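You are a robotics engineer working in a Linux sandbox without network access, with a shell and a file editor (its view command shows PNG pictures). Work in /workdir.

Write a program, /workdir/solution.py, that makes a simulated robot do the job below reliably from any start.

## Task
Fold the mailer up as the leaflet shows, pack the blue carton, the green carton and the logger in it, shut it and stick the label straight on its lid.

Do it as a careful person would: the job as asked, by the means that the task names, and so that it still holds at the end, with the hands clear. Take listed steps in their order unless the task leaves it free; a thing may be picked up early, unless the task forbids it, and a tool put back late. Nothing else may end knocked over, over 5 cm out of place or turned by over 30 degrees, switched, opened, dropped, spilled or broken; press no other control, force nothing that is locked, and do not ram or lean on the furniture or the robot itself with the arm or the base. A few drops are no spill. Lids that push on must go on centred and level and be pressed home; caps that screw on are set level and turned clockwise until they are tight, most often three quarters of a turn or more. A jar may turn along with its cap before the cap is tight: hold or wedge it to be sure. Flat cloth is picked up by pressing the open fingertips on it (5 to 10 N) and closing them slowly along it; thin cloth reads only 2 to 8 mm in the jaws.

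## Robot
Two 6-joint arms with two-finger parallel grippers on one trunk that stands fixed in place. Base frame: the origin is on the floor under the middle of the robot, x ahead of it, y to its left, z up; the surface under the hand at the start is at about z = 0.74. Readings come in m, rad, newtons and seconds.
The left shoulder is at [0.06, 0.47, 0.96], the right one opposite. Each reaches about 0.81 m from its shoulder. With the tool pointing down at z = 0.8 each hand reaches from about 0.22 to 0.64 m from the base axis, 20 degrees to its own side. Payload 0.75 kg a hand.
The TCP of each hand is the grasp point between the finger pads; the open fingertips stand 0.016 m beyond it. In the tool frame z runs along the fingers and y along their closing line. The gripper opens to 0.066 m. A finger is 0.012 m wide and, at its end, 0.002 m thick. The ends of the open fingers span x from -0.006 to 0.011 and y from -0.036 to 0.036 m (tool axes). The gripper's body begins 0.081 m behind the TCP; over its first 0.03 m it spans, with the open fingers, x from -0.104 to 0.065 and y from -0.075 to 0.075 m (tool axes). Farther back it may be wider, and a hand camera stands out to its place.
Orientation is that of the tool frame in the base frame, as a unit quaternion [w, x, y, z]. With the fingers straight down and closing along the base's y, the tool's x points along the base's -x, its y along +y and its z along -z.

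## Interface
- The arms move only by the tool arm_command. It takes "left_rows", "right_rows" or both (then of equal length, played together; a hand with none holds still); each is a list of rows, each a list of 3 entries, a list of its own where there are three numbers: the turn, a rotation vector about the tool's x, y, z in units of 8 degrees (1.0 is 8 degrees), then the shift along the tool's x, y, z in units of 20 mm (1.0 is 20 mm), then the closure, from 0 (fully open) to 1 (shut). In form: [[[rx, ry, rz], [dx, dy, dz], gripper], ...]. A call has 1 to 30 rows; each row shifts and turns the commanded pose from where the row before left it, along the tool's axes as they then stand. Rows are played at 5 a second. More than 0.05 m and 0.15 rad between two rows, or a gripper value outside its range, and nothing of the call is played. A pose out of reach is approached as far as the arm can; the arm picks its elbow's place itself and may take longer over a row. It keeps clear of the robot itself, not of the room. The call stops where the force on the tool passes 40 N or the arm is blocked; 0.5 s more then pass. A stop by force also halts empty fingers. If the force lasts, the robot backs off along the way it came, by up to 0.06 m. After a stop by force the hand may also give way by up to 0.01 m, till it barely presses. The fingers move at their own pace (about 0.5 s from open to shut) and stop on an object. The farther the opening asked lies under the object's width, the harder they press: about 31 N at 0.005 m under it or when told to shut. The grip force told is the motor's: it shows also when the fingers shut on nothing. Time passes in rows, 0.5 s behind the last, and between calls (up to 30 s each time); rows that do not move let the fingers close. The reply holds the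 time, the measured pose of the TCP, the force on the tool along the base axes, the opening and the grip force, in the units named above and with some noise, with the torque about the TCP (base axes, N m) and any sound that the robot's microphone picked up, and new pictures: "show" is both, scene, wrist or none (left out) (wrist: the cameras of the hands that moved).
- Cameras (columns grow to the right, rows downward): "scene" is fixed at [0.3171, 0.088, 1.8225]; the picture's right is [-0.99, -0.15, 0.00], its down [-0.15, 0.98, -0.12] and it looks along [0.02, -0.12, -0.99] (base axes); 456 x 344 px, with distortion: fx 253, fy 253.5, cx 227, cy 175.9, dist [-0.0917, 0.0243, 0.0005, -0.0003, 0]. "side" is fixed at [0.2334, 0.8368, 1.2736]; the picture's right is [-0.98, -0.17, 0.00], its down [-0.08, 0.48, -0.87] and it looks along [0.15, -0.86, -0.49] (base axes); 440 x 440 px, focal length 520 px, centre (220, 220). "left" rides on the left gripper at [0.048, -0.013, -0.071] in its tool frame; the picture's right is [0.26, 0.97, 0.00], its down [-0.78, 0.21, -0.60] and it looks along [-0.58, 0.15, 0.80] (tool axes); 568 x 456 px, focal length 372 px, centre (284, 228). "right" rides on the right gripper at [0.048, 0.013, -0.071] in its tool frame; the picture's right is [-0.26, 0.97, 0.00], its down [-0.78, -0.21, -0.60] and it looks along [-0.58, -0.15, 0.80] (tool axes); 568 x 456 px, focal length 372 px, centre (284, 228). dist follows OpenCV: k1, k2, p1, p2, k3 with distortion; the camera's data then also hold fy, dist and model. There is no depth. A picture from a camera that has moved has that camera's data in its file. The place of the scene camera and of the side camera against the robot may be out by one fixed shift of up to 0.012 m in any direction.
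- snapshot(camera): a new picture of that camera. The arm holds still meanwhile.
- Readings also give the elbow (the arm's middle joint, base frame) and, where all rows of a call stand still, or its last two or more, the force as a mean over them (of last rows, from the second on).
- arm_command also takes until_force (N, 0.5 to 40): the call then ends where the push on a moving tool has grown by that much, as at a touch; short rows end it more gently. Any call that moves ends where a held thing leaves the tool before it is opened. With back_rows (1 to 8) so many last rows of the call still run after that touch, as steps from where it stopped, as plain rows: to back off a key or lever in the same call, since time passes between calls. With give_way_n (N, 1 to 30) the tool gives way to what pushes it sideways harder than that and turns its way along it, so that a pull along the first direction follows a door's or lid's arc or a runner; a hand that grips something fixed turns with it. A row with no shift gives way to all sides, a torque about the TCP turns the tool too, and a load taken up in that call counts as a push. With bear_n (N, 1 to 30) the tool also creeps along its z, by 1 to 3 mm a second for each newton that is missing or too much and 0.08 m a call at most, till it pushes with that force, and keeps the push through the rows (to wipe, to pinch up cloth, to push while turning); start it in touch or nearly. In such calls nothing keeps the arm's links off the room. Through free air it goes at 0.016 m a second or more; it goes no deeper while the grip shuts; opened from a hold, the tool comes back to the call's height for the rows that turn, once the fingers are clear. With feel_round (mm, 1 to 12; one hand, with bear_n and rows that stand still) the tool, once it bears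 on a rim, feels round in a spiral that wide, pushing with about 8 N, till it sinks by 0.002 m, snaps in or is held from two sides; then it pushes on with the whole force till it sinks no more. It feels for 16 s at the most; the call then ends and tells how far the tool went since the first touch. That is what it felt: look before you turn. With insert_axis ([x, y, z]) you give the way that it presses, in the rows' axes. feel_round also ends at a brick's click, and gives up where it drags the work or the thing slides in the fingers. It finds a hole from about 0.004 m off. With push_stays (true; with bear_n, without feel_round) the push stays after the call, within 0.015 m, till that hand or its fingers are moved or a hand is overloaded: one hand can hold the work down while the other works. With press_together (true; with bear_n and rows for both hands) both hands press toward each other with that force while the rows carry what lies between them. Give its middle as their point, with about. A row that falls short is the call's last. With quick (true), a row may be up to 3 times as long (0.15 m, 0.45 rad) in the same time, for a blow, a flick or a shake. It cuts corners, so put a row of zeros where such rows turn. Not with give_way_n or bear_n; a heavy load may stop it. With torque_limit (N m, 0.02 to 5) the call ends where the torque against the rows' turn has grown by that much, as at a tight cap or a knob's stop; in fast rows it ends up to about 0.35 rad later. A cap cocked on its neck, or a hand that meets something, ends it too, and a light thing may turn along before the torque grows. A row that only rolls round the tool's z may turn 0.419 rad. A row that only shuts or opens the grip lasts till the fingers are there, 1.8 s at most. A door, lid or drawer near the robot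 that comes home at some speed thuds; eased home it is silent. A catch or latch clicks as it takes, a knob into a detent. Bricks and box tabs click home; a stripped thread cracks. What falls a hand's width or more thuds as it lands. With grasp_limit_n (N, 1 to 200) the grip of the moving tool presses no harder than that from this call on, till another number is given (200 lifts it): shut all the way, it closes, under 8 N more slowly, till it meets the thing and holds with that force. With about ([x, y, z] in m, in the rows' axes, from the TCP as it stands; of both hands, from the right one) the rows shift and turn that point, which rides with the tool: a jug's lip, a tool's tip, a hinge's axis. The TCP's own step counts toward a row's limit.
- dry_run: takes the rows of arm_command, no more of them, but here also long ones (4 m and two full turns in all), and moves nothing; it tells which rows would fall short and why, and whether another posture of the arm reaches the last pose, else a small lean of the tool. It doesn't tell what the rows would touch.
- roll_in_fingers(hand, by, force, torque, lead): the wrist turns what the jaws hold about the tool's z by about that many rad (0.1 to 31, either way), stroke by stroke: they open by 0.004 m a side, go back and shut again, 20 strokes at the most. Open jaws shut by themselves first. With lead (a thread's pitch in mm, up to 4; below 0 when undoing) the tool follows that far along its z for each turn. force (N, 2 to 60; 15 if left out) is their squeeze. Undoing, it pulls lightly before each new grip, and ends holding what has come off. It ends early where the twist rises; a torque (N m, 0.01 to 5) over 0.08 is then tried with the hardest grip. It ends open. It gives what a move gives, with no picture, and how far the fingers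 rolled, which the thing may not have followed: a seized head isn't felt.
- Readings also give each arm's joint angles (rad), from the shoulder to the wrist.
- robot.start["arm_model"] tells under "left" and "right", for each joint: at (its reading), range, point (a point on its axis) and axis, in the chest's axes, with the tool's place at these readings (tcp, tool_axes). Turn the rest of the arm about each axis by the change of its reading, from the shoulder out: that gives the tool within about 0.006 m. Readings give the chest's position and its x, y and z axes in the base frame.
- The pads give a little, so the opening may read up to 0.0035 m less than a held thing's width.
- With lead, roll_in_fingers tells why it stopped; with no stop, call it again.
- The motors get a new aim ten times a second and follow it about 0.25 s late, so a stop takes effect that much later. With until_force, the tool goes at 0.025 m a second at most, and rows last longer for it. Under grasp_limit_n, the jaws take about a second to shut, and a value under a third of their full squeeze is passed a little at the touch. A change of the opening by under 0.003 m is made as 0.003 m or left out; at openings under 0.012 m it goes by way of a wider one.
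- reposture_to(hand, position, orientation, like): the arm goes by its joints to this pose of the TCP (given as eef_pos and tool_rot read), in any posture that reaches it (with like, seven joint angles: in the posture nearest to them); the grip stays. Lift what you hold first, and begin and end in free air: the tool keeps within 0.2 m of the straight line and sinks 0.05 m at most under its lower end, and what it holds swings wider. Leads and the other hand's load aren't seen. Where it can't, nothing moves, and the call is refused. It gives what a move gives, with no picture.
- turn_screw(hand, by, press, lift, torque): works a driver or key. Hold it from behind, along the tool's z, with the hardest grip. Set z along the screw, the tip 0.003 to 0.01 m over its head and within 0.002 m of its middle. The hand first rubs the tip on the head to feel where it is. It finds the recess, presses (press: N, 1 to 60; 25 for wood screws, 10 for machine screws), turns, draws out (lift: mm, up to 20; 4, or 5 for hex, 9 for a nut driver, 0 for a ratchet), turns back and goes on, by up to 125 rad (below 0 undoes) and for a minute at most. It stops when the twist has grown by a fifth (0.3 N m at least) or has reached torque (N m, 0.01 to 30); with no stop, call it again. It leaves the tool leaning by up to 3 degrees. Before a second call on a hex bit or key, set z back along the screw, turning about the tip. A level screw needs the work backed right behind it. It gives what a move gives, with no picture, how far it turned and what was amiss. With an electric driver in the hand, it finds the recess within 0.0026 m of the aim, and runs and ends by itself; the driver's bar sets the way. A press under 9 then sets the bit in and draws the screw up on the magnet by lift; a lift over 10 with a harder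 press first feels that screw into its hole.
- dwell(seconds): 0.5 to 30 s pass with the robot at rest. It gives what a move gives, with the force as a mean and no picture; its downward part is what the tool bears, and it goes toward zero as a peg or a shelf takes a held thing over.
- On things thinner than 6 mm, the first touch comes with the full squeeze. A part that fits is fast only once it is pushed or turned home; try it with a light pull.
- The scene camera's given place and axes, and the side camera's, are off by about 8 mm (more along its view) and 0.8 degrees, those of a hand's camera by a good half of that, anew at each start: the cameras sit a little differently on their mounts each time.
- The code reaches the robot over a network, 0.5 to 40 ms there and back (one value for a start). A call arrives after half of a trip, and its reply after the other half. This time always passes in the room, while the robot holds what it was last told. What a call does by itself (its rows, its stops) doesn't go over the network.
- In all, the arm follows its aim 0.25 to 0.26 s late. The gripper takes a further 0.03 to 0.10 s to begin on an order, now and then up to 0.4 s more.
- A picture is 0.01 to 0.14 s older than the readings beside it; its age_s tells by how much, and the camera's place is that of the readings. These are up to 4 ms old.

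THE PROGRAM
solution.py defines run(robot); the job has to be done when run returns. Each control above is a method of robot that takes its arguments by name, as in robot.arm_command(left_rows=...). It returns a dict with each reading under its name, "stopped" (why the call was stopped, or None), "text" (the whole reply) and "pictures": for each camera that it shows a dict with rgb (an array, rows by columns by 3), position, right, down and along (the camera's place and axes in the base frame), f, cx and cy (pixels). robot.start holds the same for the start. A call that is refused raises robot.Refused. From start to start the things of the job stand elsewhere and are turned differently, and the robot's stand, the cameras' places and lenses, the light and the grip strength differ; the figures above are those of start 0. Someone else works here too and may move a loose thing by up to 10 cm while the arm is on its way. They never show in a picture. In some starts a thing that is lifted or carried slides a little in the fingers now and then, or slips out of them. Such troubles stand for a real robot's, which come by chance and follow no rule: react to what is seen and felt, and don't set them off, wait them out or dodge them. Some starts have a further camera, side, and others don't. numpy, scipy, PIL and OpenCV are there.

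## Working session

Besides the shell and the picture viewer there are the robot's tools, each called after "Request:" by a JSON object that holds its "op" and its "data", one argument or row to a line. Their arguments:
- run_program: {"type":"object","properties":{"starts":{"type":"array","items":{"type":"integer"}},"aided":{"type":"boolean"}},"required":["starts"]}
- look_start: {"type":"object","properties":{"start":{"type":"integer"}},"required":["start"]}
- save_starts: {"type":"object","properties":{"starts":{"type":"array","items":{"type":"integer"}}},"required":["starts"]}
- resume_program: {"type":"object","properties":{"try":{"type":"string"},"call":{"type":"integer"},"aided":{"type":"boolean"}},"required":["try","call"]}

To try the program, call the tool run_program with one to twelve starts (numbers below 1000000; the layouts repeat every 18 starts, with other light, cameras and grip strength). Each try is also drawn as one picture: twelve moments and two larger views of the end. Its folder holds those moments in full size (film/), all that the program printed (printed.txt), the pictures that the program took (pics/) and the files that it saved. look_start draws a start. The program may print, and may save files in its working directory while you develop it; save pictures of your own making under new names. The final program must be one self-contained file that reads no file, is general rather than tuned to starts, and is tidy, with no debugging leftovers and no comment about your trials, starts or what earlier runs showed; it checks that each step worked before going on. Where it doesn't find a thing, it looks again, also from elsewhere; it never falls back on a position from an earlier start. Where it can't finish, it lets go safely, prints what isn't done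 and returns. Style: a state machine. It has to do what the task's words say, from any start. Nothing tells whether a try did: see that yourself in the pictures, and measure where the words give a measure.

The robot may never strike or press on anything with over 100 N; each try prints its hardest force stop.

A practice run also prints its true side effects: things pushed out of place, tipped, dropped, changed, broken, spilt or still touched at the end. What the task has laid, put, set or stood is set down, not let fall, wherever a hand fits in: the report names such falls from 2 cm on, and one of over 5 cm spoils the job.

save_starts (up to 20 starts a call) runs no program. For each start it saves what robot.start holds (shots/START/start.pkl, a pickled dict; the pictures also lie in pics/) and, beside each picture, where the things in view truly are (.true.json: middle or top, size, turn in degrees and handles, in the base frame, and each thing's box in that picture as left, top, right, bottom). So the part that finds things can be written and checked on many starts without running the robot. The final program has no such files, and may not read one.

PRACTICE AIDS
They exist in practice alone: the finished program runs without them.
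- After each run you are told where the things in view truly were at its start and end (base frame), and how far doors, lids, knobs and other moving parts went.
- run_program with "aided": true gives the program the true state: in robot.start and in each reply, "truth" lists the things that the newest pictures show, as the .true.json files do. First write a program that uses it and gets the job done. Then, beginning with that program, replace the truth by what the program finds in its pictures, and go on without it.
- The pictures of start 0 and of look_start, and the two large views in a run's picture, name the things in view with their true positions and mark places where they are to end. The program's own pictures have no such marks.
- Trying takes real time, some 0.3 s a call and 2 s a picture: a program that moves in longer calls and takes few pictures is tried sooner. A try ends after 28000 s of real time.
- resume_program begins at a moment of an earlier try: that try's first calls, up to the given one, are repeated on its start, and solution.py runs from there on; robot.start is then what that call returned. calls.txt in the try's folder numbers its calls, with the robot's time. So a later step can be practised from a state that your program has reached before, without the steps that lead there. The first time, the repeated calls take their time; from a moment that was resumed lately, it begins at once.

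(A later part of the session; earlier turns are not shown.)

```bash
cd /workdir; cat dev/p1_base.py dev/p2_arm.py
```

```text
import re
from collections import namedtuple
from functools import partial

import cv2
import numpy as np
from scipy.optimize import least_squares
from scipy.spatial.transform import Rotation

HANDS = ('left', 'right')
SIDE = {'left': 1, 'right': -1}
OTHER = {'left': 'right', 'right': 'left'}
X, Y, Z = np.eye(3)
DOWN = np.diag([-1.0, 1.0, -1.0])
TABLE = 0.74
CARD = 0.0028
OPEN = 0.066
TIP = 0.016
CELL = 0.005
FIRST_CELL = np.array([0.15, -0.6])


class Setback(Exception):
    """An attempt at a step has to be broken off."""


class Trouble(Exception):
    """A step did not work and cannot be mended."""


# ---------------------------------------------------------------- geometry

def unit(v):
    v = np.asarray(v, float)
    return v / np.linalg.norm(v)


def from_rotvec(v):
    return cv2.Rodrigues(np.asarray(v, float))[0]


def to_rotvec(R):
    return Rotation.from_matrix(R).as_rotvec()


def from_quat(q):
    return Rotation.from_quat([q[1], q[2], q[3], q[0]]).as_matrix()


def rot(axis, degrees):
    return from_rotvec(unit(axis) * np.radians(degrees))


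def frame(z, y):
    """Tool orientation with the fingers along z and the closing line as near to y as it can be."""
    z = unit(z)
    y = unit(np.asarray(y, float) - z * np.dot(y, z))
    return np.column_stack([np.cross(y, z), y, z])


def wrap(degrees, period=360.0):
    return (degrees + period / 2) % period - period / 2


def mm(*values):
    return np.array(values, float) / 1000


def cos_sin(degrees):
    return np.cos(np.radians(degrees)), np.sin(np.radians(degrees))


def origin(place):
    """The point on the table under a place, which is (x, y, yaw in degrees)."""
    return np.array([place[0], place[1], TABLE])


def sample(image, pixels, outside=None, interpolation=cv2.INTER_LINEAR):
    shape = pixels.shape[:-1]
    grid = pixels.reshape(-1, shape[-1], 2).astype(np.float32)
    border = dict(borderMode=cv2.BORDER_REPLICATE) if outside is None else dict(borderValue=outside)
    return cv2.remap(image, grid[..., 0], grid[..., 1], interpolation, **border).reshape(*shape, *image.shape[2:])


# ---------------------------------------------------------------- the blank

def make_blank():
    """Each panel's parent, a point and the axis of its crease, and its outline on the flat blank.

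    The mailer's frame has u toward the lid, v to the left and its origin under the middle of the floor.
    """
    def mirrored(half):
        return half + [(u, -v) for u, v in reversed(half)]

    panels = {
        'floor': (None, (0, 0), (0, 1), mirrored([(-54, 95.8), (54, 95.8)])),
        'front': ('floor', (-54, 0), (0, 1),
                  mirrored([(-54, 92.4), (-108.8, 92.4), (-108.8, 12), (-101, 8.5), (-98, 3)])),
        'back': ('floor', (54, 0), (0, -1), mirrored([(54, 92.4), (108.9, 92.4)])),
        'lid': ('back', (108.9, 0), (0, -1), mirrored([(108.9, 84.4), (214.3, 84.4)])),
        'tuck': ('lid', (214.3, 0), (0, -1),
                 mirrored([(214.3, 80), (240, 80), (249, 78), (256, 73), (261, 66), (263, 58)]))}
    ear = [(56.8, 92.4), (56.8, 138), (61, 142), (91, 142), (105.3, 118), (107, 92.4)]
    wing = [(112, 84.4), (114, 93), (121, 104), (137, 119), (156.5, 130), (191, 130), (207, 84.4)]
    inner = [(51, 157.4), (48.5, 210.6), (38, 210.6), (36.5, 213.4), (20, 213.4), (18.5, 210.6)]
    for side, s in SIDE.items():
        for name, parent, v, outline in (
                ('back ear', 'back', 92.4, ear),
                ('front ear', 'front', 92.4, [(-u, v) for u, v in ear]),
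                ('wing', 'lid', 84.4, wing),
                ('outer', 'floor', 95.8, [(-55, 95.8), (55, 95.8), (55, 150.8), (-55, 150.8)]),
                ('top', side + ' outer', 150.8, [(-51, 150.8), (51, 150.8), (51, 157.4), (-51, 157.4)]),
                ('inner', side + ' top', 157.4, inner + [(-u, v) for u, v in reversed(inner)])):
            panels[side + ' ' + name] = (parent, (0, s * v), (s, 0), [(u, s * v) for u, v in outline])
    half = CARD * 500
    return {name: (parent, mm(*point, half), np.array([*axis, 0.0]), np.array([mm(u, v, half) for u, v in outline]))
            for name, (parent, point, axis, outline) in panels.items()}


BLANK = make_blank()


def panel_poses(angles):
    """Turn and shift that take each panel from the flat blank to its place, for crease angles in degrees."""
    poses = {'floor': (np.eye(3), np.zeros(3))}
    for name, (parent, point, axis, _) in BLANK.items():
        if parent:
            R, t = poses[parent]
            fold = from_rotvec(axis * np.radians(angles.get(name, 0.0)))
            poses[name] = (R @ fold, t + R @ (point - fold @ point))
    return poses


def owner(points):
    """The number of the panel that covers each point of the flat blank, or -1."""
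    return sample(OWNERS, (points[..., None, :2] + 0.3) * 2000, -1, cv2.INTER_NEAREST)[..., 0]


def make_edges(step=0.005):
    """A map of the flat blank, and points round each panel: its number, place, outward direction, and whether it is a cut."""
    owners, edges = np.full((1200, 1200), -1, np.float32), []
    for k, (_, _, _, outline) in enumerate(BLANK.values()):
        cv2.fillPoly(owners, [np.round((outline[:, :2] + 0.3) * 2000).astype(np.int32)], k)
        ahead = np.roll(outline, -1, 0)
        sense = np.sign(np.cross(outline, ahead)[:, 2].sum())
        for a, b in zip(outline, ahead):
            count = max(1, round(np.linalg.norm(b - a) / step))
            edges += [(k, a + (b - a) * (i + 0.5) / count, np.cross(unit(b - a), Z) * sense) for i in range(count)]
    return owners, *map(np.array, zip(*edges))


OWNERS, EDGE_PANELS, EDGE_POINTS, EDGE_OUTWARD = make_edges()
EDGE_CUT = owner(EDGE_POINTS + 0.0009 * EDGE_OUTWARD) < 0


def folded(angles, panels=EDGE_PANELS, points=EDGE_POINTS):
    """Where points of the flat blank are on the folded mailer."""
    R, t = map(np.array, zip(*panel_poses(angles).values()))
    return (R[panels] @ points[..., None])[..., 0] + t[panels]


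# ---------------------------------------------------------------- the arms

JOINTS = [0, 1, 3, 4, 5, 6]
FRICTION = mm(2.2, 1.5, 7.2, 1.8, 2.8, 1.8)     # rad by which a joint trails its command
LOADED = mm(0.0, 1.65, 0.0, 0.0, 0.0, 0.0)      # more of that for each N m of the arm's weight
SAG = mm(0.0, 2.2, 2.0, 4.0, 2.5, 1.0)          # rad by which a joint yields to each N m of that weight
STIFFNESS = np.array([80.0, 250, 200, 70, 60, 12])     # N m for each rad
PLAY = np.radians([0.03, 0.03, 0.03, 0.12, 0.12, 0.2])     # what the calibration leaves unexplained
NO_PUSH = np.zeros(3)

Pose = namedtuple('Pose', 'p R opening push', defaults=[NO_PUSH])


class Arm:
    """Kinematics of one arm, its calibration, and an estimate of the command that it holds."""

    def __init__(self, start, hand):
        model, chest = start['arm_model'][hand], np.array(start['chest position'])
        self.hand = hand
        self.at = np.array(model['at'])[JOINTS]
        self.range = np.array(model['range'])[JOINTS]
        self.points = np.array(model['point'])[JOINTS] + chest
        self.axes = np.array([unit(model['axis'][i]) for i in JOINTS])
        self.tcp = np.array(model['tcp']) + chest
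        self.tool = Rotation.from_matrix(np.array(model['tool_axes']).T).as_matrix()
        self.offset, self.shift = np.zeros(6), np.zeros(3)
        along = unit([-0.578, SIDE[hand] * 0.153, 0.8016])
        right = unit(np.cross(along, Z))
        self.mount = (np.column_stack([right, np.cross(along, right), along]), mm(48, -SIDE[hand] * 12.7, -72))
        self.read(start)
        self.restart()
        self.opening = self.width

    def chain(self, q):
        R, t, points, axes = np.eye(3), np.zeros(3), [], []
        for point, axis, angle in zip(self.points, self.axes, q - self.at):
            points.append(R @ point + t)
            axes.append(R @ axis)
            turn = from_rotvec(axis * angle)
            t = t + R @ (point - turn @ point)
            R = R @ turn
        return R @ self.tcp + t, R @ self.tool, np.array(points), np.array(axes)

    def solve(self, p, R, q):
        """Joint angles near q that give the pose, and by how much they miss it."""
        for _ in range(60):
            p0, R0, points, axes = self.chain(q)
            error = np.r_[p - p0, 0.2 * to_rotvec(R @ R0.T)]
            if np.linalg.norm(error) < 2e-5:
                break
            J = np.vstack([np.cross(axes, p0 - points).T, 0.2 * axes.T])
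            step = J.T @ np.linalg.solve(J @ J.T + 1e-5 * np.eye(6), error)
            q = np.clip(q + step * min(1.0, 0.3 / np.abs(step).max()), self.range[:, 0], self.range[:, 1])
        return q, np.linalg.norm(error)

    def posture(self, p, R):
        """Joint angles, elbow up, for any number of poses, and the distance from the shoulder to the wrist."""
        upper, lower, hand = 0.3059, 0.3, 0.2
        reach = p - hand * R[..., 2] - self.points[1]
        span = np.linalg.norm(reach, axis=-1)
        level = np.hypot(reach[..., 0], reach[..., 1])
        out = reach * [1, 1, 0] / level[..., None]
        rise = np.arctan2(reach[..., 2], level) + np.arccos(np.clip((upper ** 2 + span ** 2 - lower ** 2) / (2 * upper * span), -1, 1))
        bend = np.arccos(np.clip((span ** 2 - upper ** 2 - lower ** 2) / (2 * upper * lower), -1, 1))
        forearm = out * np.cos(rise - bend)[..., None] + Z * np.sin(rise - bend)[..., None]
        axis = np.cross(forearm, R[..., 2])

        def turn(a, b, about):
            return -SIDE[self.hand] * np.arctan2((np.cross(a, b) * about).sum(-1), (a * b).sum(-1))

        return np.stack([turn(X, out, Z), 1.3734 - rise, bend + 0.1974, turn(np.cross(Z, out), axis, forearm),
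                         np.arccos((forearm * R[..., 2]).sum(-1)), turn(axis, R[..., 1], R[..., 2])], -1), span

    def strain(self, p, R):
        """How near poses are to what the arm can do: under 0 is at ease, 1 is at a limit."""
        q, span = self.posture(p, R)
        return np.max([(span - 0.568) / 0.022, (0.19 - span) / 0.04, (0.42 - q[..., 4]) / 0.16, (q[..., 4] - 2.0) / 0.15,
                       (np.abs(q[..., 3]) - 2.5) / 0.35, (np.abs(q[..., 5]) - 2.75) / 0.2], 0)

    def raised(self, p, R, height):
        """The position lifted to the height, and drawn toward the shoulder as far as that takes."""
        p = np.array([p[0], p[1], max(p[2], height)])
        while self.posture(p, R)[1] > 0.58:
            p -= 0.003 * unit((p - 0.2 * R[:, 2] - self.points[1]) * [1, 1, 0])
        return p

    def softness(self, q):
        """How far each joint sags, and how far it trails."""
        p, R, points, axes = self.chain(q)
        weights = ((1, 7.8, (points[1] + 2 * points[2]) / 3), (2, 7.4, (points[2] + points[4]) / 2),
                   (5, 8.8, 0.6 * points[4] + 0.4 * p - 0.01 * R[:, 0]))
        load = sum(w * np.cross(axes, c - points)[:, 2] * (np.arange(6) <= last) for last, w, c in weights)
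        return SAG * load, FRICTION + LOADED * np.abs(load)

    def restart(self):
        """After a stop, the command lies where the arm is."""
        self.aim, self.wound, self.command = self.q, self.q, self.q + self.softness(self.q)[0]
        self.lean, self.push, self.trust, self.planted = np.zeros(6), NO_PUSH, 0, False

    def read(self, reply):
        hand = self.hand
        self.q = self.solve(reply[hand + '_eef_pos'] + self.shift, from_quat(reply[hand + '_tool_rot']),
                            np.array(reply[hand + '_joint angles'])[JOINTS])[0]
        self.width = reply[hand + '_gripper_width']
        self.force = np.array(reply[hand + '_wrist_force'])

    def adjust(self, offset, shift, mount):
        """Take over a calibration: the joints' offsets, a shift of the whole arm and the camera's mount."""
        self.offset, self.mount = offset, mount
        self.shift, self.points, self.tcp = self.shift + shift, self.points + shift, self.tcp + shift

    def pose(self):
        """Where the tool truly is."""
        return self.chain(self.q + self.offset)[:2]

    def aimed(self):
        """Where the tool was last sent."""
        return self.chain(self.aim + self.offset)[:2]

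    def burden(self):
        """The force that the tool exerts beyond its planned push, to judge by how far it lags."""
        p, R, points, axes = self.chain(self.aim + self.offset)
        J = np.cross(axes, p + TIP * R[:, 2] - points).T
        return np.linalg.solve(J / STIFFNESS @ J.T, J @ (self.aim - self.q))

    def camera(self, q):
        p, R = self.chain(q + self.offset)[:2]
        return R @ self.mount[0], p + R @ self.mount[1]

    def settle(self, before):
        """After a move through free air, the joints' friction tells where the command must lie."""
        sag, friction = self.softness(self.q)
        self.trust += 1
        lag = self.command - sag - self.q
        sliding = (np.abs(self.q - before) > 0.002) & (np.abs(self.lean) > 0.9)
        lag += max(0.3, 1 / self.trust) * (np.where(sliding, self.lean * friction, np.clip(lag, -friction, friction)) - lag)
        self.command = self.q + sag + lag

    def rows(self, poses):
        """Rows that take the true tool through the poses, led ahead by the joints' friction, sag and push."""
        q, wound, lean, command, rows, plan = self.aim, self.wound, self.lean, self.command, [], []
        p0, R0 = self.chain(command)[:2]
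        for p, R, opening, push in poses:
            q, miss = self.solve(p, R, q + self.offset)
            if miss > 0.002:
                raise Setback(f'the {self.hand} hand cannot reach {np.round(p, 3)}')
            points, axes = self.chain(q)[2:]
            q = q - self.offset
            goal = q + np.cross(axes, p + TIP * R[:, 2] - points) @ push / STIFFNESS
            wound, lean = goal, lean if self.planted else np.clip(lean + (goal - wound) / 0.0008, -1, 1)
            sag, friction = self.softness(q)
            ahead = wound + lean * friction + sag
            p1, R1 = self.chain(ahead)[:2]
            excess = max(1.0, np.linalg.norm(p1 - p0) / 0.046, np.linalg.norm(to_rotvec(R0.T @ R1)) / 0.14)
            command = command + (ahead - command) / excess
            p1, R1 = self.chain(command)[:2]
            rows.append([(to_rotvec(R0.T @ R1) / np.radians(8)).tolist(), (R0.T @ (p1 - p0) / 0.02).tolist(),
                         float(np.clip(1 - opening / OPEN, 0, 1))])
            plan.append((q, wound, command, lean, push))
            p0, R0 = p1, R1
        return rows, plan


class Body:
    """Both arms and the cameras."""

    def __init__(self, robot):
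        self.robot = robot
        self.arms = {hand: Arm(robot.start, hand) for hand in HANDS}
        self.fixed = {name: camera_pose(picture) for name, picture in robot.start['pictures'].items()
                      if name not in HANDS}
        self.reply = robot.start

    def take(self, reply):
        self.reply = reply
        for arm in self.arms.values():
            arm.read(reply)

    def move(self, ways, step=0.025, turn=0.11, touching=False, rest=0, **options):
        """Take the hands, in step, through their waypoints: position, orientation, opening and, if any, push."""
        poses = {hand: [] for hand in ways}
        now = {hand: (*self.arms[hand].aimed(), self.arms[hand].opening, self.arms[hand].push) for hand in ways}
        for k in range(max(len(way) for way in ways.values())):
            goal = {hand: [a if b is None else b for a, b in zip(now[hand], (*way[min(k, len(way) - 1)], NO_PUSH))]
                    for hand, way in ways.items()}
            turns = {hand: to_rotvec(goal[hand][1] @ now[hand][1].T) for hand in ways}
            count = max(1, *(int(np.ceil(max(np.linalg.norm(goal[hand][0] - now[hand][0]) / step,
                                             np.linalg.norm(goal[hand][3] - now[hand][3]) / 4,
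                                             np.linalg.norm(turns[hand]) / turn) - 0.1)) for hand in ways))
            for hand in ways:
                (p0, R0, w0, f0), (p1, _, w1, f1) = now[hand], goal[hand]
                poses[hand] += [(p0 + (p1 - p0) * t, from_rotvec(turns[hand] * t) @ R0, w0 + (w1 - w0) * t, f0 + (f1 - f0) * t)
                                for t in np.arange(1, count + 1) / count]
            now = goal
        return self.play({hand: way + way[-1:] * rest for hand, way in poses.items()}, touching, options)

    def travel(self, goals, height):
        """Take the hands up to the height, over to their goals by the joints, and down."""
        ways = {}
        for hand, goal in goals.items():
            arm = self.arms[hand]
            p, R = arm.aimed()
            start = arm.solve(arm.raised(p, R, height), R, arm.aim + arm.offset)[0]
            above = arm.raised(goal.p, goal.R, height)
            end = arm.solve(above, goal.R, arm.posture(above, goal.R)[0])[0]
            way = [arm.chain(start + (end - start) * t)[:2] for t in np.linspace(0, 1, 9)]
            ways[hand] = [Pose(arm.raised(p, R, height - 0.01), R, arm.opening if k == 0 else goal.opening)
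                          for k, (p, R) in enumerate(way)] + [goal]
        return self.move(ways, step=0.03, turn=0.12)

    def play(self, poses, touching, options):
        """Send one row for each pose; go on where a call only ended because a flap gave way between the jaws."""
        while poses:
            plans = {hand: self.arms[hand].rows(way[:30]) for hand, way in poses.items()}
            before = {hand: self.arms[hand].q for hand in poses}
            self.take(self.robot.arm_command(**{hand + '_rows': plan[0] for hand, plan in plans.items()}, show='none', **options))
            stopped = self.reply['stopped']
            done = min(30, *(len(way) for way in poses.values()))
            gave = re.search(r'row (\d+).*held thing left', self.reply['text']) if touching else None
            if gave:
                done = min(done, int(gave[1]))
            for hand, way in poses.items():
                arm = self.arms[hand]
                arm.aim, arm.wound, arm.command, arm.lean, arm.push = plans[hand][1][done - 1]
                arm.last, arm.opening = way[done - 1], way[done - 1][2]
            if stopped or 'out of reach' in self.reply['text']:
                pressing = {hand: [arm.last] * 2 for hand, arm in self.arms.items() if arm.planted}
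                for hand in HANDS if stopped else poses:
                    self.arms[hand].restart()
                if not gave or (pressing and not self.play(pressing, False, {})):
                    return False
                for hand in pressing:
                    self.arms[hand].planted = True
                done -= done > 1
            elif not touching and done == max(len(way) for way in poses.values()):
                for hand in poses:
                    if not self.arms[hand].push.any():
                        self.arms[hand].settle(before[hand])
            poses = {hand: way[done:] for hand, way in poses.items() if way[done:]}
        return True

    def look(self, name):
        """A new picture, with the camera's calibrated pose."""
        picture = prepare(self.robot.snapshot(camera=name)['pictures'][name])
        picture['name'] = name
        if name in HANDS:
            picture['q'] = self.arms[name].q
        picture['pose'] = self.arms[name].camera(picture['q']) if name in HANDS else self.fixed[name]
        return picture
```

```bash
cd /workdir; cat dev/p3_see.py
```

```text
# ---------------------------------------------------------------- seeing

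def camera_pose(picture):
    return np.column_stack([picture['right'], picture['down'], picture['along']]), np.array(picture['position'], float)


def project(picture, pose, points):
    """Pixels of points, for a camera whose axes and place are given in the points' frame."""
    local = (points - pose[1]) @ pose[0]
    depth = np.maximum(local[..., 2], 0.01)
    x, y = local[..., 0] / depth, local[..., 1] / depth
    if 'dist' in picture:
        k1, k2, p1, p2, k3 = picture['dist']
        r = np.minimum(x * x + y * y, 2.0)
        x, y = x * k + 2 * p1 * x * y + p2 * (r + 2 * x * x), y * k + p1 * (r + 2 * y * y) + 2 * p2 * x * y
    return np.stack([picture['f'] * x + picture['cx'], picture.get('fy', picture['f']) * y + picture['cy']], -1) - 0.5


def paint(picture, outlines):
    """A mask of the picture's size that is 1 inside any of the outlines, which are in pixels."""
    mask = np.zeros(picture['red'].shape, np.uint8)
    for outline in outlines:
        cv2.fillPoly(mask, [np.round(np.clip(outline, -4000, 4000) * 8).astype(np.int32)], 1, shift=3)
    return mask


def prepare(picture):
    """Add the smoothed colours, the masks of the card, the table top and all else that is bright, and the cut edges."""
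    smooth = cv2.GaussianBlur(picture['rgb'].astype(np.float32), (0, 0), 0.8)
    r, g, b = cv2.split(smooth)
    greenish = (g - r) / (g + r + 8)
    card = (greenish > 0.14) & (b > 0.5 * g) & (b < 1.15 * g)
    table = (g > 70) & (g > 0.93 * r) & (greenish < 0.14) & (b < 0.85 * g)
    bare = (g > 0.55 * np.percentile(g, 90)) & (greenish < 0.12)
    ridge = cv2.morphologyEx(-greenish, cv2.MORPH_TOPHAT, np.ones((7, 7)))
    return dict(picture, smooth=smooth, red=r, card=card.astype(np.float32), table=table.astype(np.float32),
                bare=bare.astype(np.float32), ridge=ridge, near_ridge=np.clip(cv2.dilate(ridge, np.ones((3, 3))) / 0.1 - 0.9, -0.4, 0.6))


def seen_from(place, pose):
    """A camera's pose in the frame of a thing that lies on the table at place = (x, y, yaw)."""
    R = rot(Z, place[2])
    return R.T @ pose[0], R.T @ (pose[1] - [place[0], place[1], TABLE])


def nudged(pose, shift, degrees):
    return from_rotvec(np.radians(degrees)) @ pose[0], pose[1] + shift


Edges = namedtuple('Edges', 'panels flat pixels normals cut')


def hidden(points, eye, angles):
    """Which points lie behind a panel."""
    R, t = map(np.array, zip(*panel_poses(angles).values()))
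    a, b = (eye - t[:, None]) @ R, (points - t[:, None]) @ R
    share = (a[..., 2] - CARD / 2) / (a[..., 2] - b[..., 2] + 1e-9)
    crossed = owner(a + np.clip(share, 0, 1)[..., None] * (b - a)) == np.arange(len(R))[:, None]
    return (crossed & (share > 0) & (np.abs(b[..., 2] - CARD / 2) > 0.001) & (share < 1)).any(0)


def edges_in_view(picture, pose, angles):
    """The mailer's mask in a picture, and the points on its silhouette and on the cut edges that show inside it."""
    steps = np.array([0 * EDGE_OUTWARD, EDGE_OUTWARD, np.cross(Z, EDGE_OUTWARD), 0 * EDGE_OUTWARD + Z])
    points = folded(angles, points=EDGE_POINTS + 1e-4 * steps)
    pixels = project(picture, pose, points)
    (outward, along, upward), pixels = (pixels[1:] - pixels[0]) * CARD / 1e-4, pixels[0]
    mask = paint(picture, np.split(pixels, np.flatnonzero(np.diff(EDGE_PANELS)) + 1))
    normals = along[:, ::-1] * [-1, 1] / (np.linalg.norm(along, axis=1, keepdims=True) + 1e-12)
    normals *= np.sign((normals * outward).sum(1, keepdims=True))
    thickness = (normals * upward).sum(1)
    shown = (pixels > 4).all(1) & (pixels < np.array(mask.shape[::-1]) - 5).all(1) & ((points[0] - pose[1]) @ pose[0][:, 2] > 0.03)
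    outer = sample(mask, pixels[:, None] + normals[:, None] * np.array([[3], [5], [9]])).max(1) == 0
    cut = EDGE_CUT & ~outer & (np.abs(thickness) > 0.9) & (((points[1] - points[0]) * (pose[1] - points[0])).sum(1) > 0)
    keep = shown & (outer | cut & ~hidden(points[0], pose[1], angles))
    face = 0.5 * (np.sign(thickness) * outer)[:, None]
    return mask, Edges(*(part[keep] for part in (EDGE_PANELS, EDGE_POINTS + CARD * face * Z, pixels + face * upward, normals, cut)))


def find_edges(picture, edges, reach):
    """Distance along each normal to the step from card to background, or to the cut edge, and whether there is one."""
    if not len(edges.cut):
        return np.zeros(0), np.zeros(0, bool)
    offsets = np.arange(-reach - 8, reach + 8.1, 0.5)
    lines = edges.pixels[:, None] + edges.normals[:, None] * offsets[:, None]
    red, card, ridge, ground = (sample(image, lines) for image in (
        picture['red'], picture['card'], picture['ridge'], picture['table'] + picture['bare']))
    k = np.arange(16, len(offsets) - 16)
    rise = (red[:, k + 2] - red[:, k - 2]) / (red[:, k + 2] + red[:, k - 2] + 200)
    inside = np.maximum.reduce([card[:, k - 6], card[:, k - 11], card[:, k - 16]]) > 0.5
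    beyond = np.maximum(card[:, k + 8], card[:, k + 14]) > 0.5
    cut = edges.cut[:, None]
    response = np.where(cut, (ridge[:, k - 2] + ridge[:, k] + ridge[:, k + 2]) / 3, rise)
    valid = inside & np.where(cut, beyond & (response > 0.06), (ground[:, k + 6] > 0.5) & (rise > 0.03))
    score = response * valid * (1 - 0.5 * (offsets[k] / (reach + 1)) ** 2)
    i, j = np.arange(len(lines)), np.clip(score.argmax(1), 1, len(k) - 2)
    a, b, c = response[i, j - 1], response[i, j], response[i, j + 1]
    return offsets[k][j] + 0.5 * np.clip(0.5 * (a - c) / np.minimum(a - 2 * b + c, -1e-6), -1, 1), score[i, j] > 0


def matched_edges(picture, pose, angles, reach):
    """The edge points that are found within reach, with the pixels where they are found."""
    edges = edges_in_view(picture, pose, angles)[1]
    shift, good = find_edges(picture, edges, reach)
    return Edges(*(part[good] for part in edges._replace(pixels=edges.pixels + edges.normals * shift[:, None])))


def edge_errors(picture, pose, angles, edges):
    return ((project(picture, pose, folded(angles, edges.panels, edges.flat)) - edges.pixels) * edges.normals).sum(1)


def robust_step(misfit, x, reach):
    """One step toward the least misfit, which is in pixels; x is in units of its own expected spread."""
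    r = misfit(x)
    J = np.stack([(misfit(x + 1e-3 * e) - r) / 1e-3 for e in np.eye(len(x))], 1)
    step = np.zeros(len(x))
    for scale in (reach, reach / 2, reach / 3, reach / 4):
        weight = 1 / (1 + ((r + J @ step) / max(scale, 1.5)) ** 2) ** 2 / max(2.0, reach / 2) ** 2
        step = -np.linalg.solve(J.T @ (J * weight[:, None]) + np.eye(len(x)), J.T @ (weight * r) + x)
    return x + step


def fit_edges(pictures, model, size, reaches):
    """Fit the mailer to the pictures; model(x) gives the cameras' poses in the mailer's frame and the crease angles."""
    x = np.zeros(size)
    for reach in reaches:
        poses, angles = model(x)
        matches = [matched_edges(picture, pose, angles, reach) for picture, pose in zip(pictures, poses)]
        panels, flat = np.concatenate([edges.panels for edges in matches]), np.vstack([edges.flat for edges in matches])
        ends = np.cumsum([len(edges.cut) for edges in matches])[:-1]

        def misfit(x):
            poses, angles = model(x)
            return np.concatenate([((project(picture, pose, points) - edges.pixels) * edges.normals).sum(1) for picture, pose, edges, points
                                   in zip(pictures, poses, matches, np.split(folded(angles, panels, flat), ends))])

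        x = robust_step(misfit, x, reach)
    return x


def find_flat_blank(picture):
    """Place of the flat blank in a picture from above, and the share of it that shows."""
    step = 0.004
    xs, ys = np.arange(-0.1, 0.8, step), np.arange(-0.55, 0.55, step)
    pixels = project(picture, picture['pose'], np.stack(np.meshgrid(xs, ys, [TABLE + CARD], indexing='ij'), -1)[:, :, 0])
    evidence = sample(picture['card'] - picture['table'], pixels, 0)
    best = (-np.inf, None, 0)
    for yaw in range(-60, 61, 3):
        shape = np.zeros((141, 141), np.uint8)
        for panel in BLANK.values():
            cv2.fillPoly(shape, [np.round(((panel[3] @ rot(Z, yaw).T)[:, 1::-1] / step + 70) * 8).astype(np.int32)], 1, shift=3)
        score = cv2.matchTemplate(evidence, (2.0 * shape - cv2.dilate(shape, np.ones((11, 11)))).astype(np.float32), cv2.TM_CCORR)
        i, j = np.unravel_index(score.argmax(), score.shape)
        if score[i, j] > best[0]:
            best = (score[i, j], np.array([xs[i + 70], ys[j + 70], yaw]), (evidence[i:i + 141, j:j + 141][shape > 0] > 0).mean())
    return best[1], best[2]


def align_camera(picture, place):
    """The flat blank's edge points, as found in the picture of an uncalibrated camera."""
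    pose = seen_from(place, picture['pose'])
    edges = edges_in_view(picture, pose, {})[1]
    if len(edges.cut) < 20:
        return edges
    turns = np.stack(np.meshgrid(*[np.arange(-6, 6.1, 1.0)] * 2, np.arange(-6, 6.1, 2.0)), -1).reshape(-1, 3) @ pose[0].T
    pixels = np.array([project(picture, nudged(pose, 0, turn), edges.flat) for turn in turns])
    evidence = picture['card'] - picture['table']
    score = sum(sample(evidence, pixels - d * edges.normals, 0) - sample(evidence, pixels + d * edges.normals, 0) for d in (4, 9))
    pose = nudged(pose, 0, turns[score.sum(1).argmax()])
    x = fit_edges([picture], lambda x: ([nudged(pose, x[:3] * 0.015, x[3:] * 3)], {}), 6, (20, 14, 9, 5, 3))
    pose = nudged(pose, x[:3] * 0.015, x[3:] * 3)
    edges = matched_edges(picture, pose, {}, 3)
    good = (np.abs(edge_errors(picture, pose, {}, edges)) < 1.5) & ~edges.cut
    return Edges(*(part[good] for part in edges))


def fingertip_outline():
    points, directions = [], []
    for s in (-1, 1):
        a, b, c, d = np.array([mm(7.5, 34, 18.5), mm(-2.9, 34, 18.5), mm(-13.5, 36.9, -11.5), mm(13.2, 49.6, -11.5)]) * [1, s, 1]
        for start, end, count in ((d, a + mm(0, s * 1.2, 0), 14), (a, b, 8), (b, c, 14)):
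            points.append(start + (end - start) * np.linspace(0.12, 0.88, count)[:, None])
            directions.append(np.tile((end - start) * s, (count, 1)))
    return np.vstack(points), np.vstack(directions)


def find_fingertips(arm, pictures):
    """The open fingers stay dark in all pictures: their outline tells how the camera sits on the hand."""
    picture = pictures[0]
    bright = np.max([p['smooth'][..., 1] for p in pictures], 0)
    R, p = arm.mount
    points, directions = fingertip_outline()

    def outline(shift):
        pixels = project(picture, (R, p + shift), points)
        along = project(picture, (R, p + shift), points + 1e-3 * directions) - pixels
        return pixels, along[:, ::-1] * [-1, 1] / np.linalg.norm(along, axis=1, keepdims=True)

    shifts = np.stack(np.meshgrid(*[np.arange(-0.0165, 0.017, 0.0015)] * 3), -1).reshape(-1, 3)
    pixels, normals = project(picture, (R, p), points - shifts[:, None]), outline(0)[1]
    level = np.log(bright + 30)
    shift = shifts[np.clip(sample(level, pixels + 4 * normals) - sample(level, pixels - 4 * normals), -0.4, 0.4).mean(1).argmax()]
    for reach in (10, 6, 3):
        pixels, normals = outline(shift)
        offsets = np.arange(-reach, reach + 0.1, 0.25)
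        lines = pixels[:, None] + normals[:, None] * offsets[:, None]
        rise = sample(bright, lines + normals[:, None]) - sample(bright, lines - normals[:, None])
        targets, normals = pixels + normals * offsets[rise.argmax(1)][:, None], normals * (rise.max(1, keepdims=True) > 10)
        shift = least_squares(lambda s: ((outline(s)[0] - targets) * normals).sum(1), shift, loss='soft_l1', x_scale=0.001).x
    return shift


def calibrate(body, pictures, place):
    """Calibrate the arms and the cameras on pictures of the flat blank, and return its place."""
    matches = [(picture, align_camera(picture, place)) for picture in pictures]
    matches = [match for match in matches if len(match[1].cut) > 55]
    if any(sum(match[0]['name'] == hand for match in matches) < 4 for hand in HANDS):
        raise Setback('the blank was not seen well enough')
    mounts = {hand: nudged(arm.mount, find_fingertips(arm, [p for p in pictures if p['name'] == hand]), np.zeros(3))
              for hand, arm in body.arms.items()}

    middle = {hand: mm(450, SIDE[hand] * 300, 900) for hand in HANDS}     # where the readings are truest
    postures = {hand: arm.posture(middle[hand], DOWN)[0] for hand, arm in body.arms.items()}

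    def unpack(x):
        arms = {}
        for (hand, arm), part in zip(body.arms.items(), x[3:33].reshape(2, 15)):
            offset = np.radians([0.8, 0.4, 0.4, 2.2, 1.8, 2.5]) * part[:6]
            shift = mm(2, 2.7, 1.2) * part[6:9] + middle[hand] - arm.chain(postures[hand] + offset)[0]
            arms[hand] = (offset, shift, nudged(mounts[hand], 0.0007 * part[9:12], 0.4 * part[12:]))
        return arms

    def cameras(x):
        arms, poses = unpack(x), []
        for (picture, _), part in zip(matches, x[33:].reshape(-1, 6)):
            if picture['name'] in HANDS:
                offset, shift, mount = arms[picture['name']]
                p, R = body.arms[picture['name']].chain(picture['q'] + offset + PLAY * part)[:2]
                poses.append((R @ mount[0], p + shift + R @ mount[1]))
            else:
                poses.append(nudged(picture['pose'], 0.008 * part[:3], 0.8 * part[3:]))
        return place + x[:3] * [0.02, 0.02, 3], poses

    def misfit(x):
        where, poses = cameras(x)
        return np.concatenate([x] + [((project(picture, seen_from(where, pose), edges.flat) - edges.pixels) * edges.normals).sum(1)
                                     for (picture, edges), pose in zip(matches, poses)])

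    x = least_squares(misfit, np.zeros(33 + 6 * len(matches)), max_nfev=7).x
    where, poses = cameras(x)
    for hand, calibration in unpack(x).items():
        body.arms[hand].adjust(*calibration)
    body.fixed.update({match[0]['name']: pose for match, pose in zip(matches, poses) if match[0]['name'] not in HANDS})
    return where


def fit_mailer(pictures, place, angles, slack, reaches):
    """Refine the mailer's place, the cameras' poses, and those crease angles that have some slack in degrees."""
    count = 3 + len(slack)

    def unpack(x):
        return place + x[:3] * [0.01, 0.01, 4], {**angles, **{name: angles[name] + slack[name] * d for name, d in zip(slack, x[3:])}}

    def model(x):
        where, bent = unpack(x)
        return [seen_from(where, nudged(picture['pose'], part[:3] * 0.001, part[3:] * (0.2 if picture['name'] in HANDS else 0.03)))
                for picture, part in zip(pictures, x[count:].reshape(-1, 6))], bent

    x = fit_edges(pictures, model, count + 6 * len(pictures), reaches)
    return *unpack(x), model(x)[0]


def likeness(pictures, poses, angles):
    """How well the mailer, folded so, explains the pictures: card inside its outline, and cut edges where it has them."""
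    score = 0
    for picture, pose in zip(pictures, poses):
        mask, edges = edges_in_view(picture, pose, angles)
        score += cv2.sumElems((picture['card'] - picture['bare']) * mask)[0]
        if edges.cut.any():
            score += 15 * sample(picture['near_ridge'], edges.pixels[None, edges.cut]).sum()
    return score


def mismatch(pictures, poses, angles):
    """The share of the mailer's outline that the pictures contradict."""
    wrong = right = 0
    for picture, pose in zip(pictures, poses):
        edges = edges_in_view(picture, pose, angles)[1]
        if not edges.cut.all():
            scale = 0.005 * picture['f'] / np.linalg.norm(pose[1]) + 1
            inner, outer = (sample(picture['card'] - picture['bare'], (edges.pixels + d * edges.normals)[None, ~edges.cut], 0)
                            for d in (-scale, scale))
            wrong += ((inner < -0.5) & (outer < -0.5) | (outer > 0.5)).sum()
            right += ((inner > 0.5) & (outer < -0.5)).sum()
    return (wrong + 3) / (wrong + right + 3)


def search_mailer(pictures, place, angles):
    """The place within 0.16 m where most of the mailer falls on card in the pictures."""
    points = folded(angles, EDGE_PANELS[::6], (EDGE_POINTS - 0.005 * EDGE_OUTWARD)[::6])
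    shifts = np.stack(np.meshgrid(*[np.arange(-0.16, 0.161, 0.01)] * 2, [0]), -1).reshape(-1, 3)
    places = shifts + place + np.arange(-48, 49, 6)[:, None, None] * Z
    scores = [sum(sample(picture['card'] - 2 * picture['bare'],
                         project(picture, picture['pose'], (origin(place) + shifts)[:, None] + points @ rot(Z, yaw).T), 0).sum(1)
                  for picture in pictures) for yaw in places[:, 0, 2]]
    return places.reshape(-1, 3)[np.argmax(scores)]


def scan_crease(pictures, poses, angles, name):
    """The angle of one crease that explains the pictures best."""
    tried = np.r_[angles[name], np.arange(-24 if name == 'lid' else -6, 93 if name in ('front', 'back', 'lid') else 118, 6)]
    return max(tried, key=lambda angle: likeness(pictures, poses, {**angles, name: angle}) - 80 * (angle != angles[name]))


def find_mailer(pictures, place, angles, expected, loose):
    """The mailer's place and crease angles, and the mismatch that remains.

    expected holds the angles that the last act should have left; loose names the creases that may have moved a little.
    """
    def refine(place, angles, scanned):
        place, angles, poses = fit_mailer(pictures, place, angles, {name: 5 for name in scanned}, (20, 12, 6))
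        for name in scanned:
            angles[name] = scan_crease(pictures, poses, angles, name)
        place, angles, poses = fit_mailer(pictures, place, angles, {name: 5 for name in (*loose, *scanned)}, (9, 5, 3, 3))
        return place, angles, mismatch(pictures, poses, angles), likeness(pictures, poses, angles)

    fits = [refine(place, {**angles, **expected}, list(expected))]
    if fits[0][2] > 0.05:
        fits += [refine(start, {**angles, **guess}, list(expected) * 2)
                 for guess in ([expected, {}] if expected else [{}])
                 for start in (place, search_mailer(pictures, place, {**angles, **guess}))]
        place, angles, wrong, _ = max(fits, key=lambda fit: fit[3])
        if wrong > 0.07:
            fits.append(refine(place, angles, list(angles) * 2))
    return max(fits, key=lambda fit: fit[3])[:3]


def table_cells(height=0.0):
    xs, ys = FIRST_CELL[0] + CELL * np.arange(140), FIRST_CELL[1] + CELL * np.arange(240)
    return np.stack(np.meshgrid(xs, ys, [TABLE + height], indexing='ij'), -1)[:, :, 0]


def find_taken(pictures):
    """The cells of the table that no picture shows as bare top or as card."""
    cells = table_cells()
    free = cells[..., 0] < 0.255
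    for picture in pictures:
        bare = cv2.morphologyEx(picture['card'] + picture['table'], cv2.MORPH_CLOSE, np.ones((3, 3)))
        seen = sample(bare, project(picture, picture['pose'], cells), 0) > 0.5
        free |= cv2.morphologyEx(seen.astype(np.uint8), cv2.MORPH_OPEN, cv2.getStructuringElement(cv2.MORPH_ELLIPSE, (15, 15))) > 0
    return cv2.morphologyEx((~free).astype(np.uint8), cv2.MORPH_OPEN, np.ones((5, 5))) > 0
```

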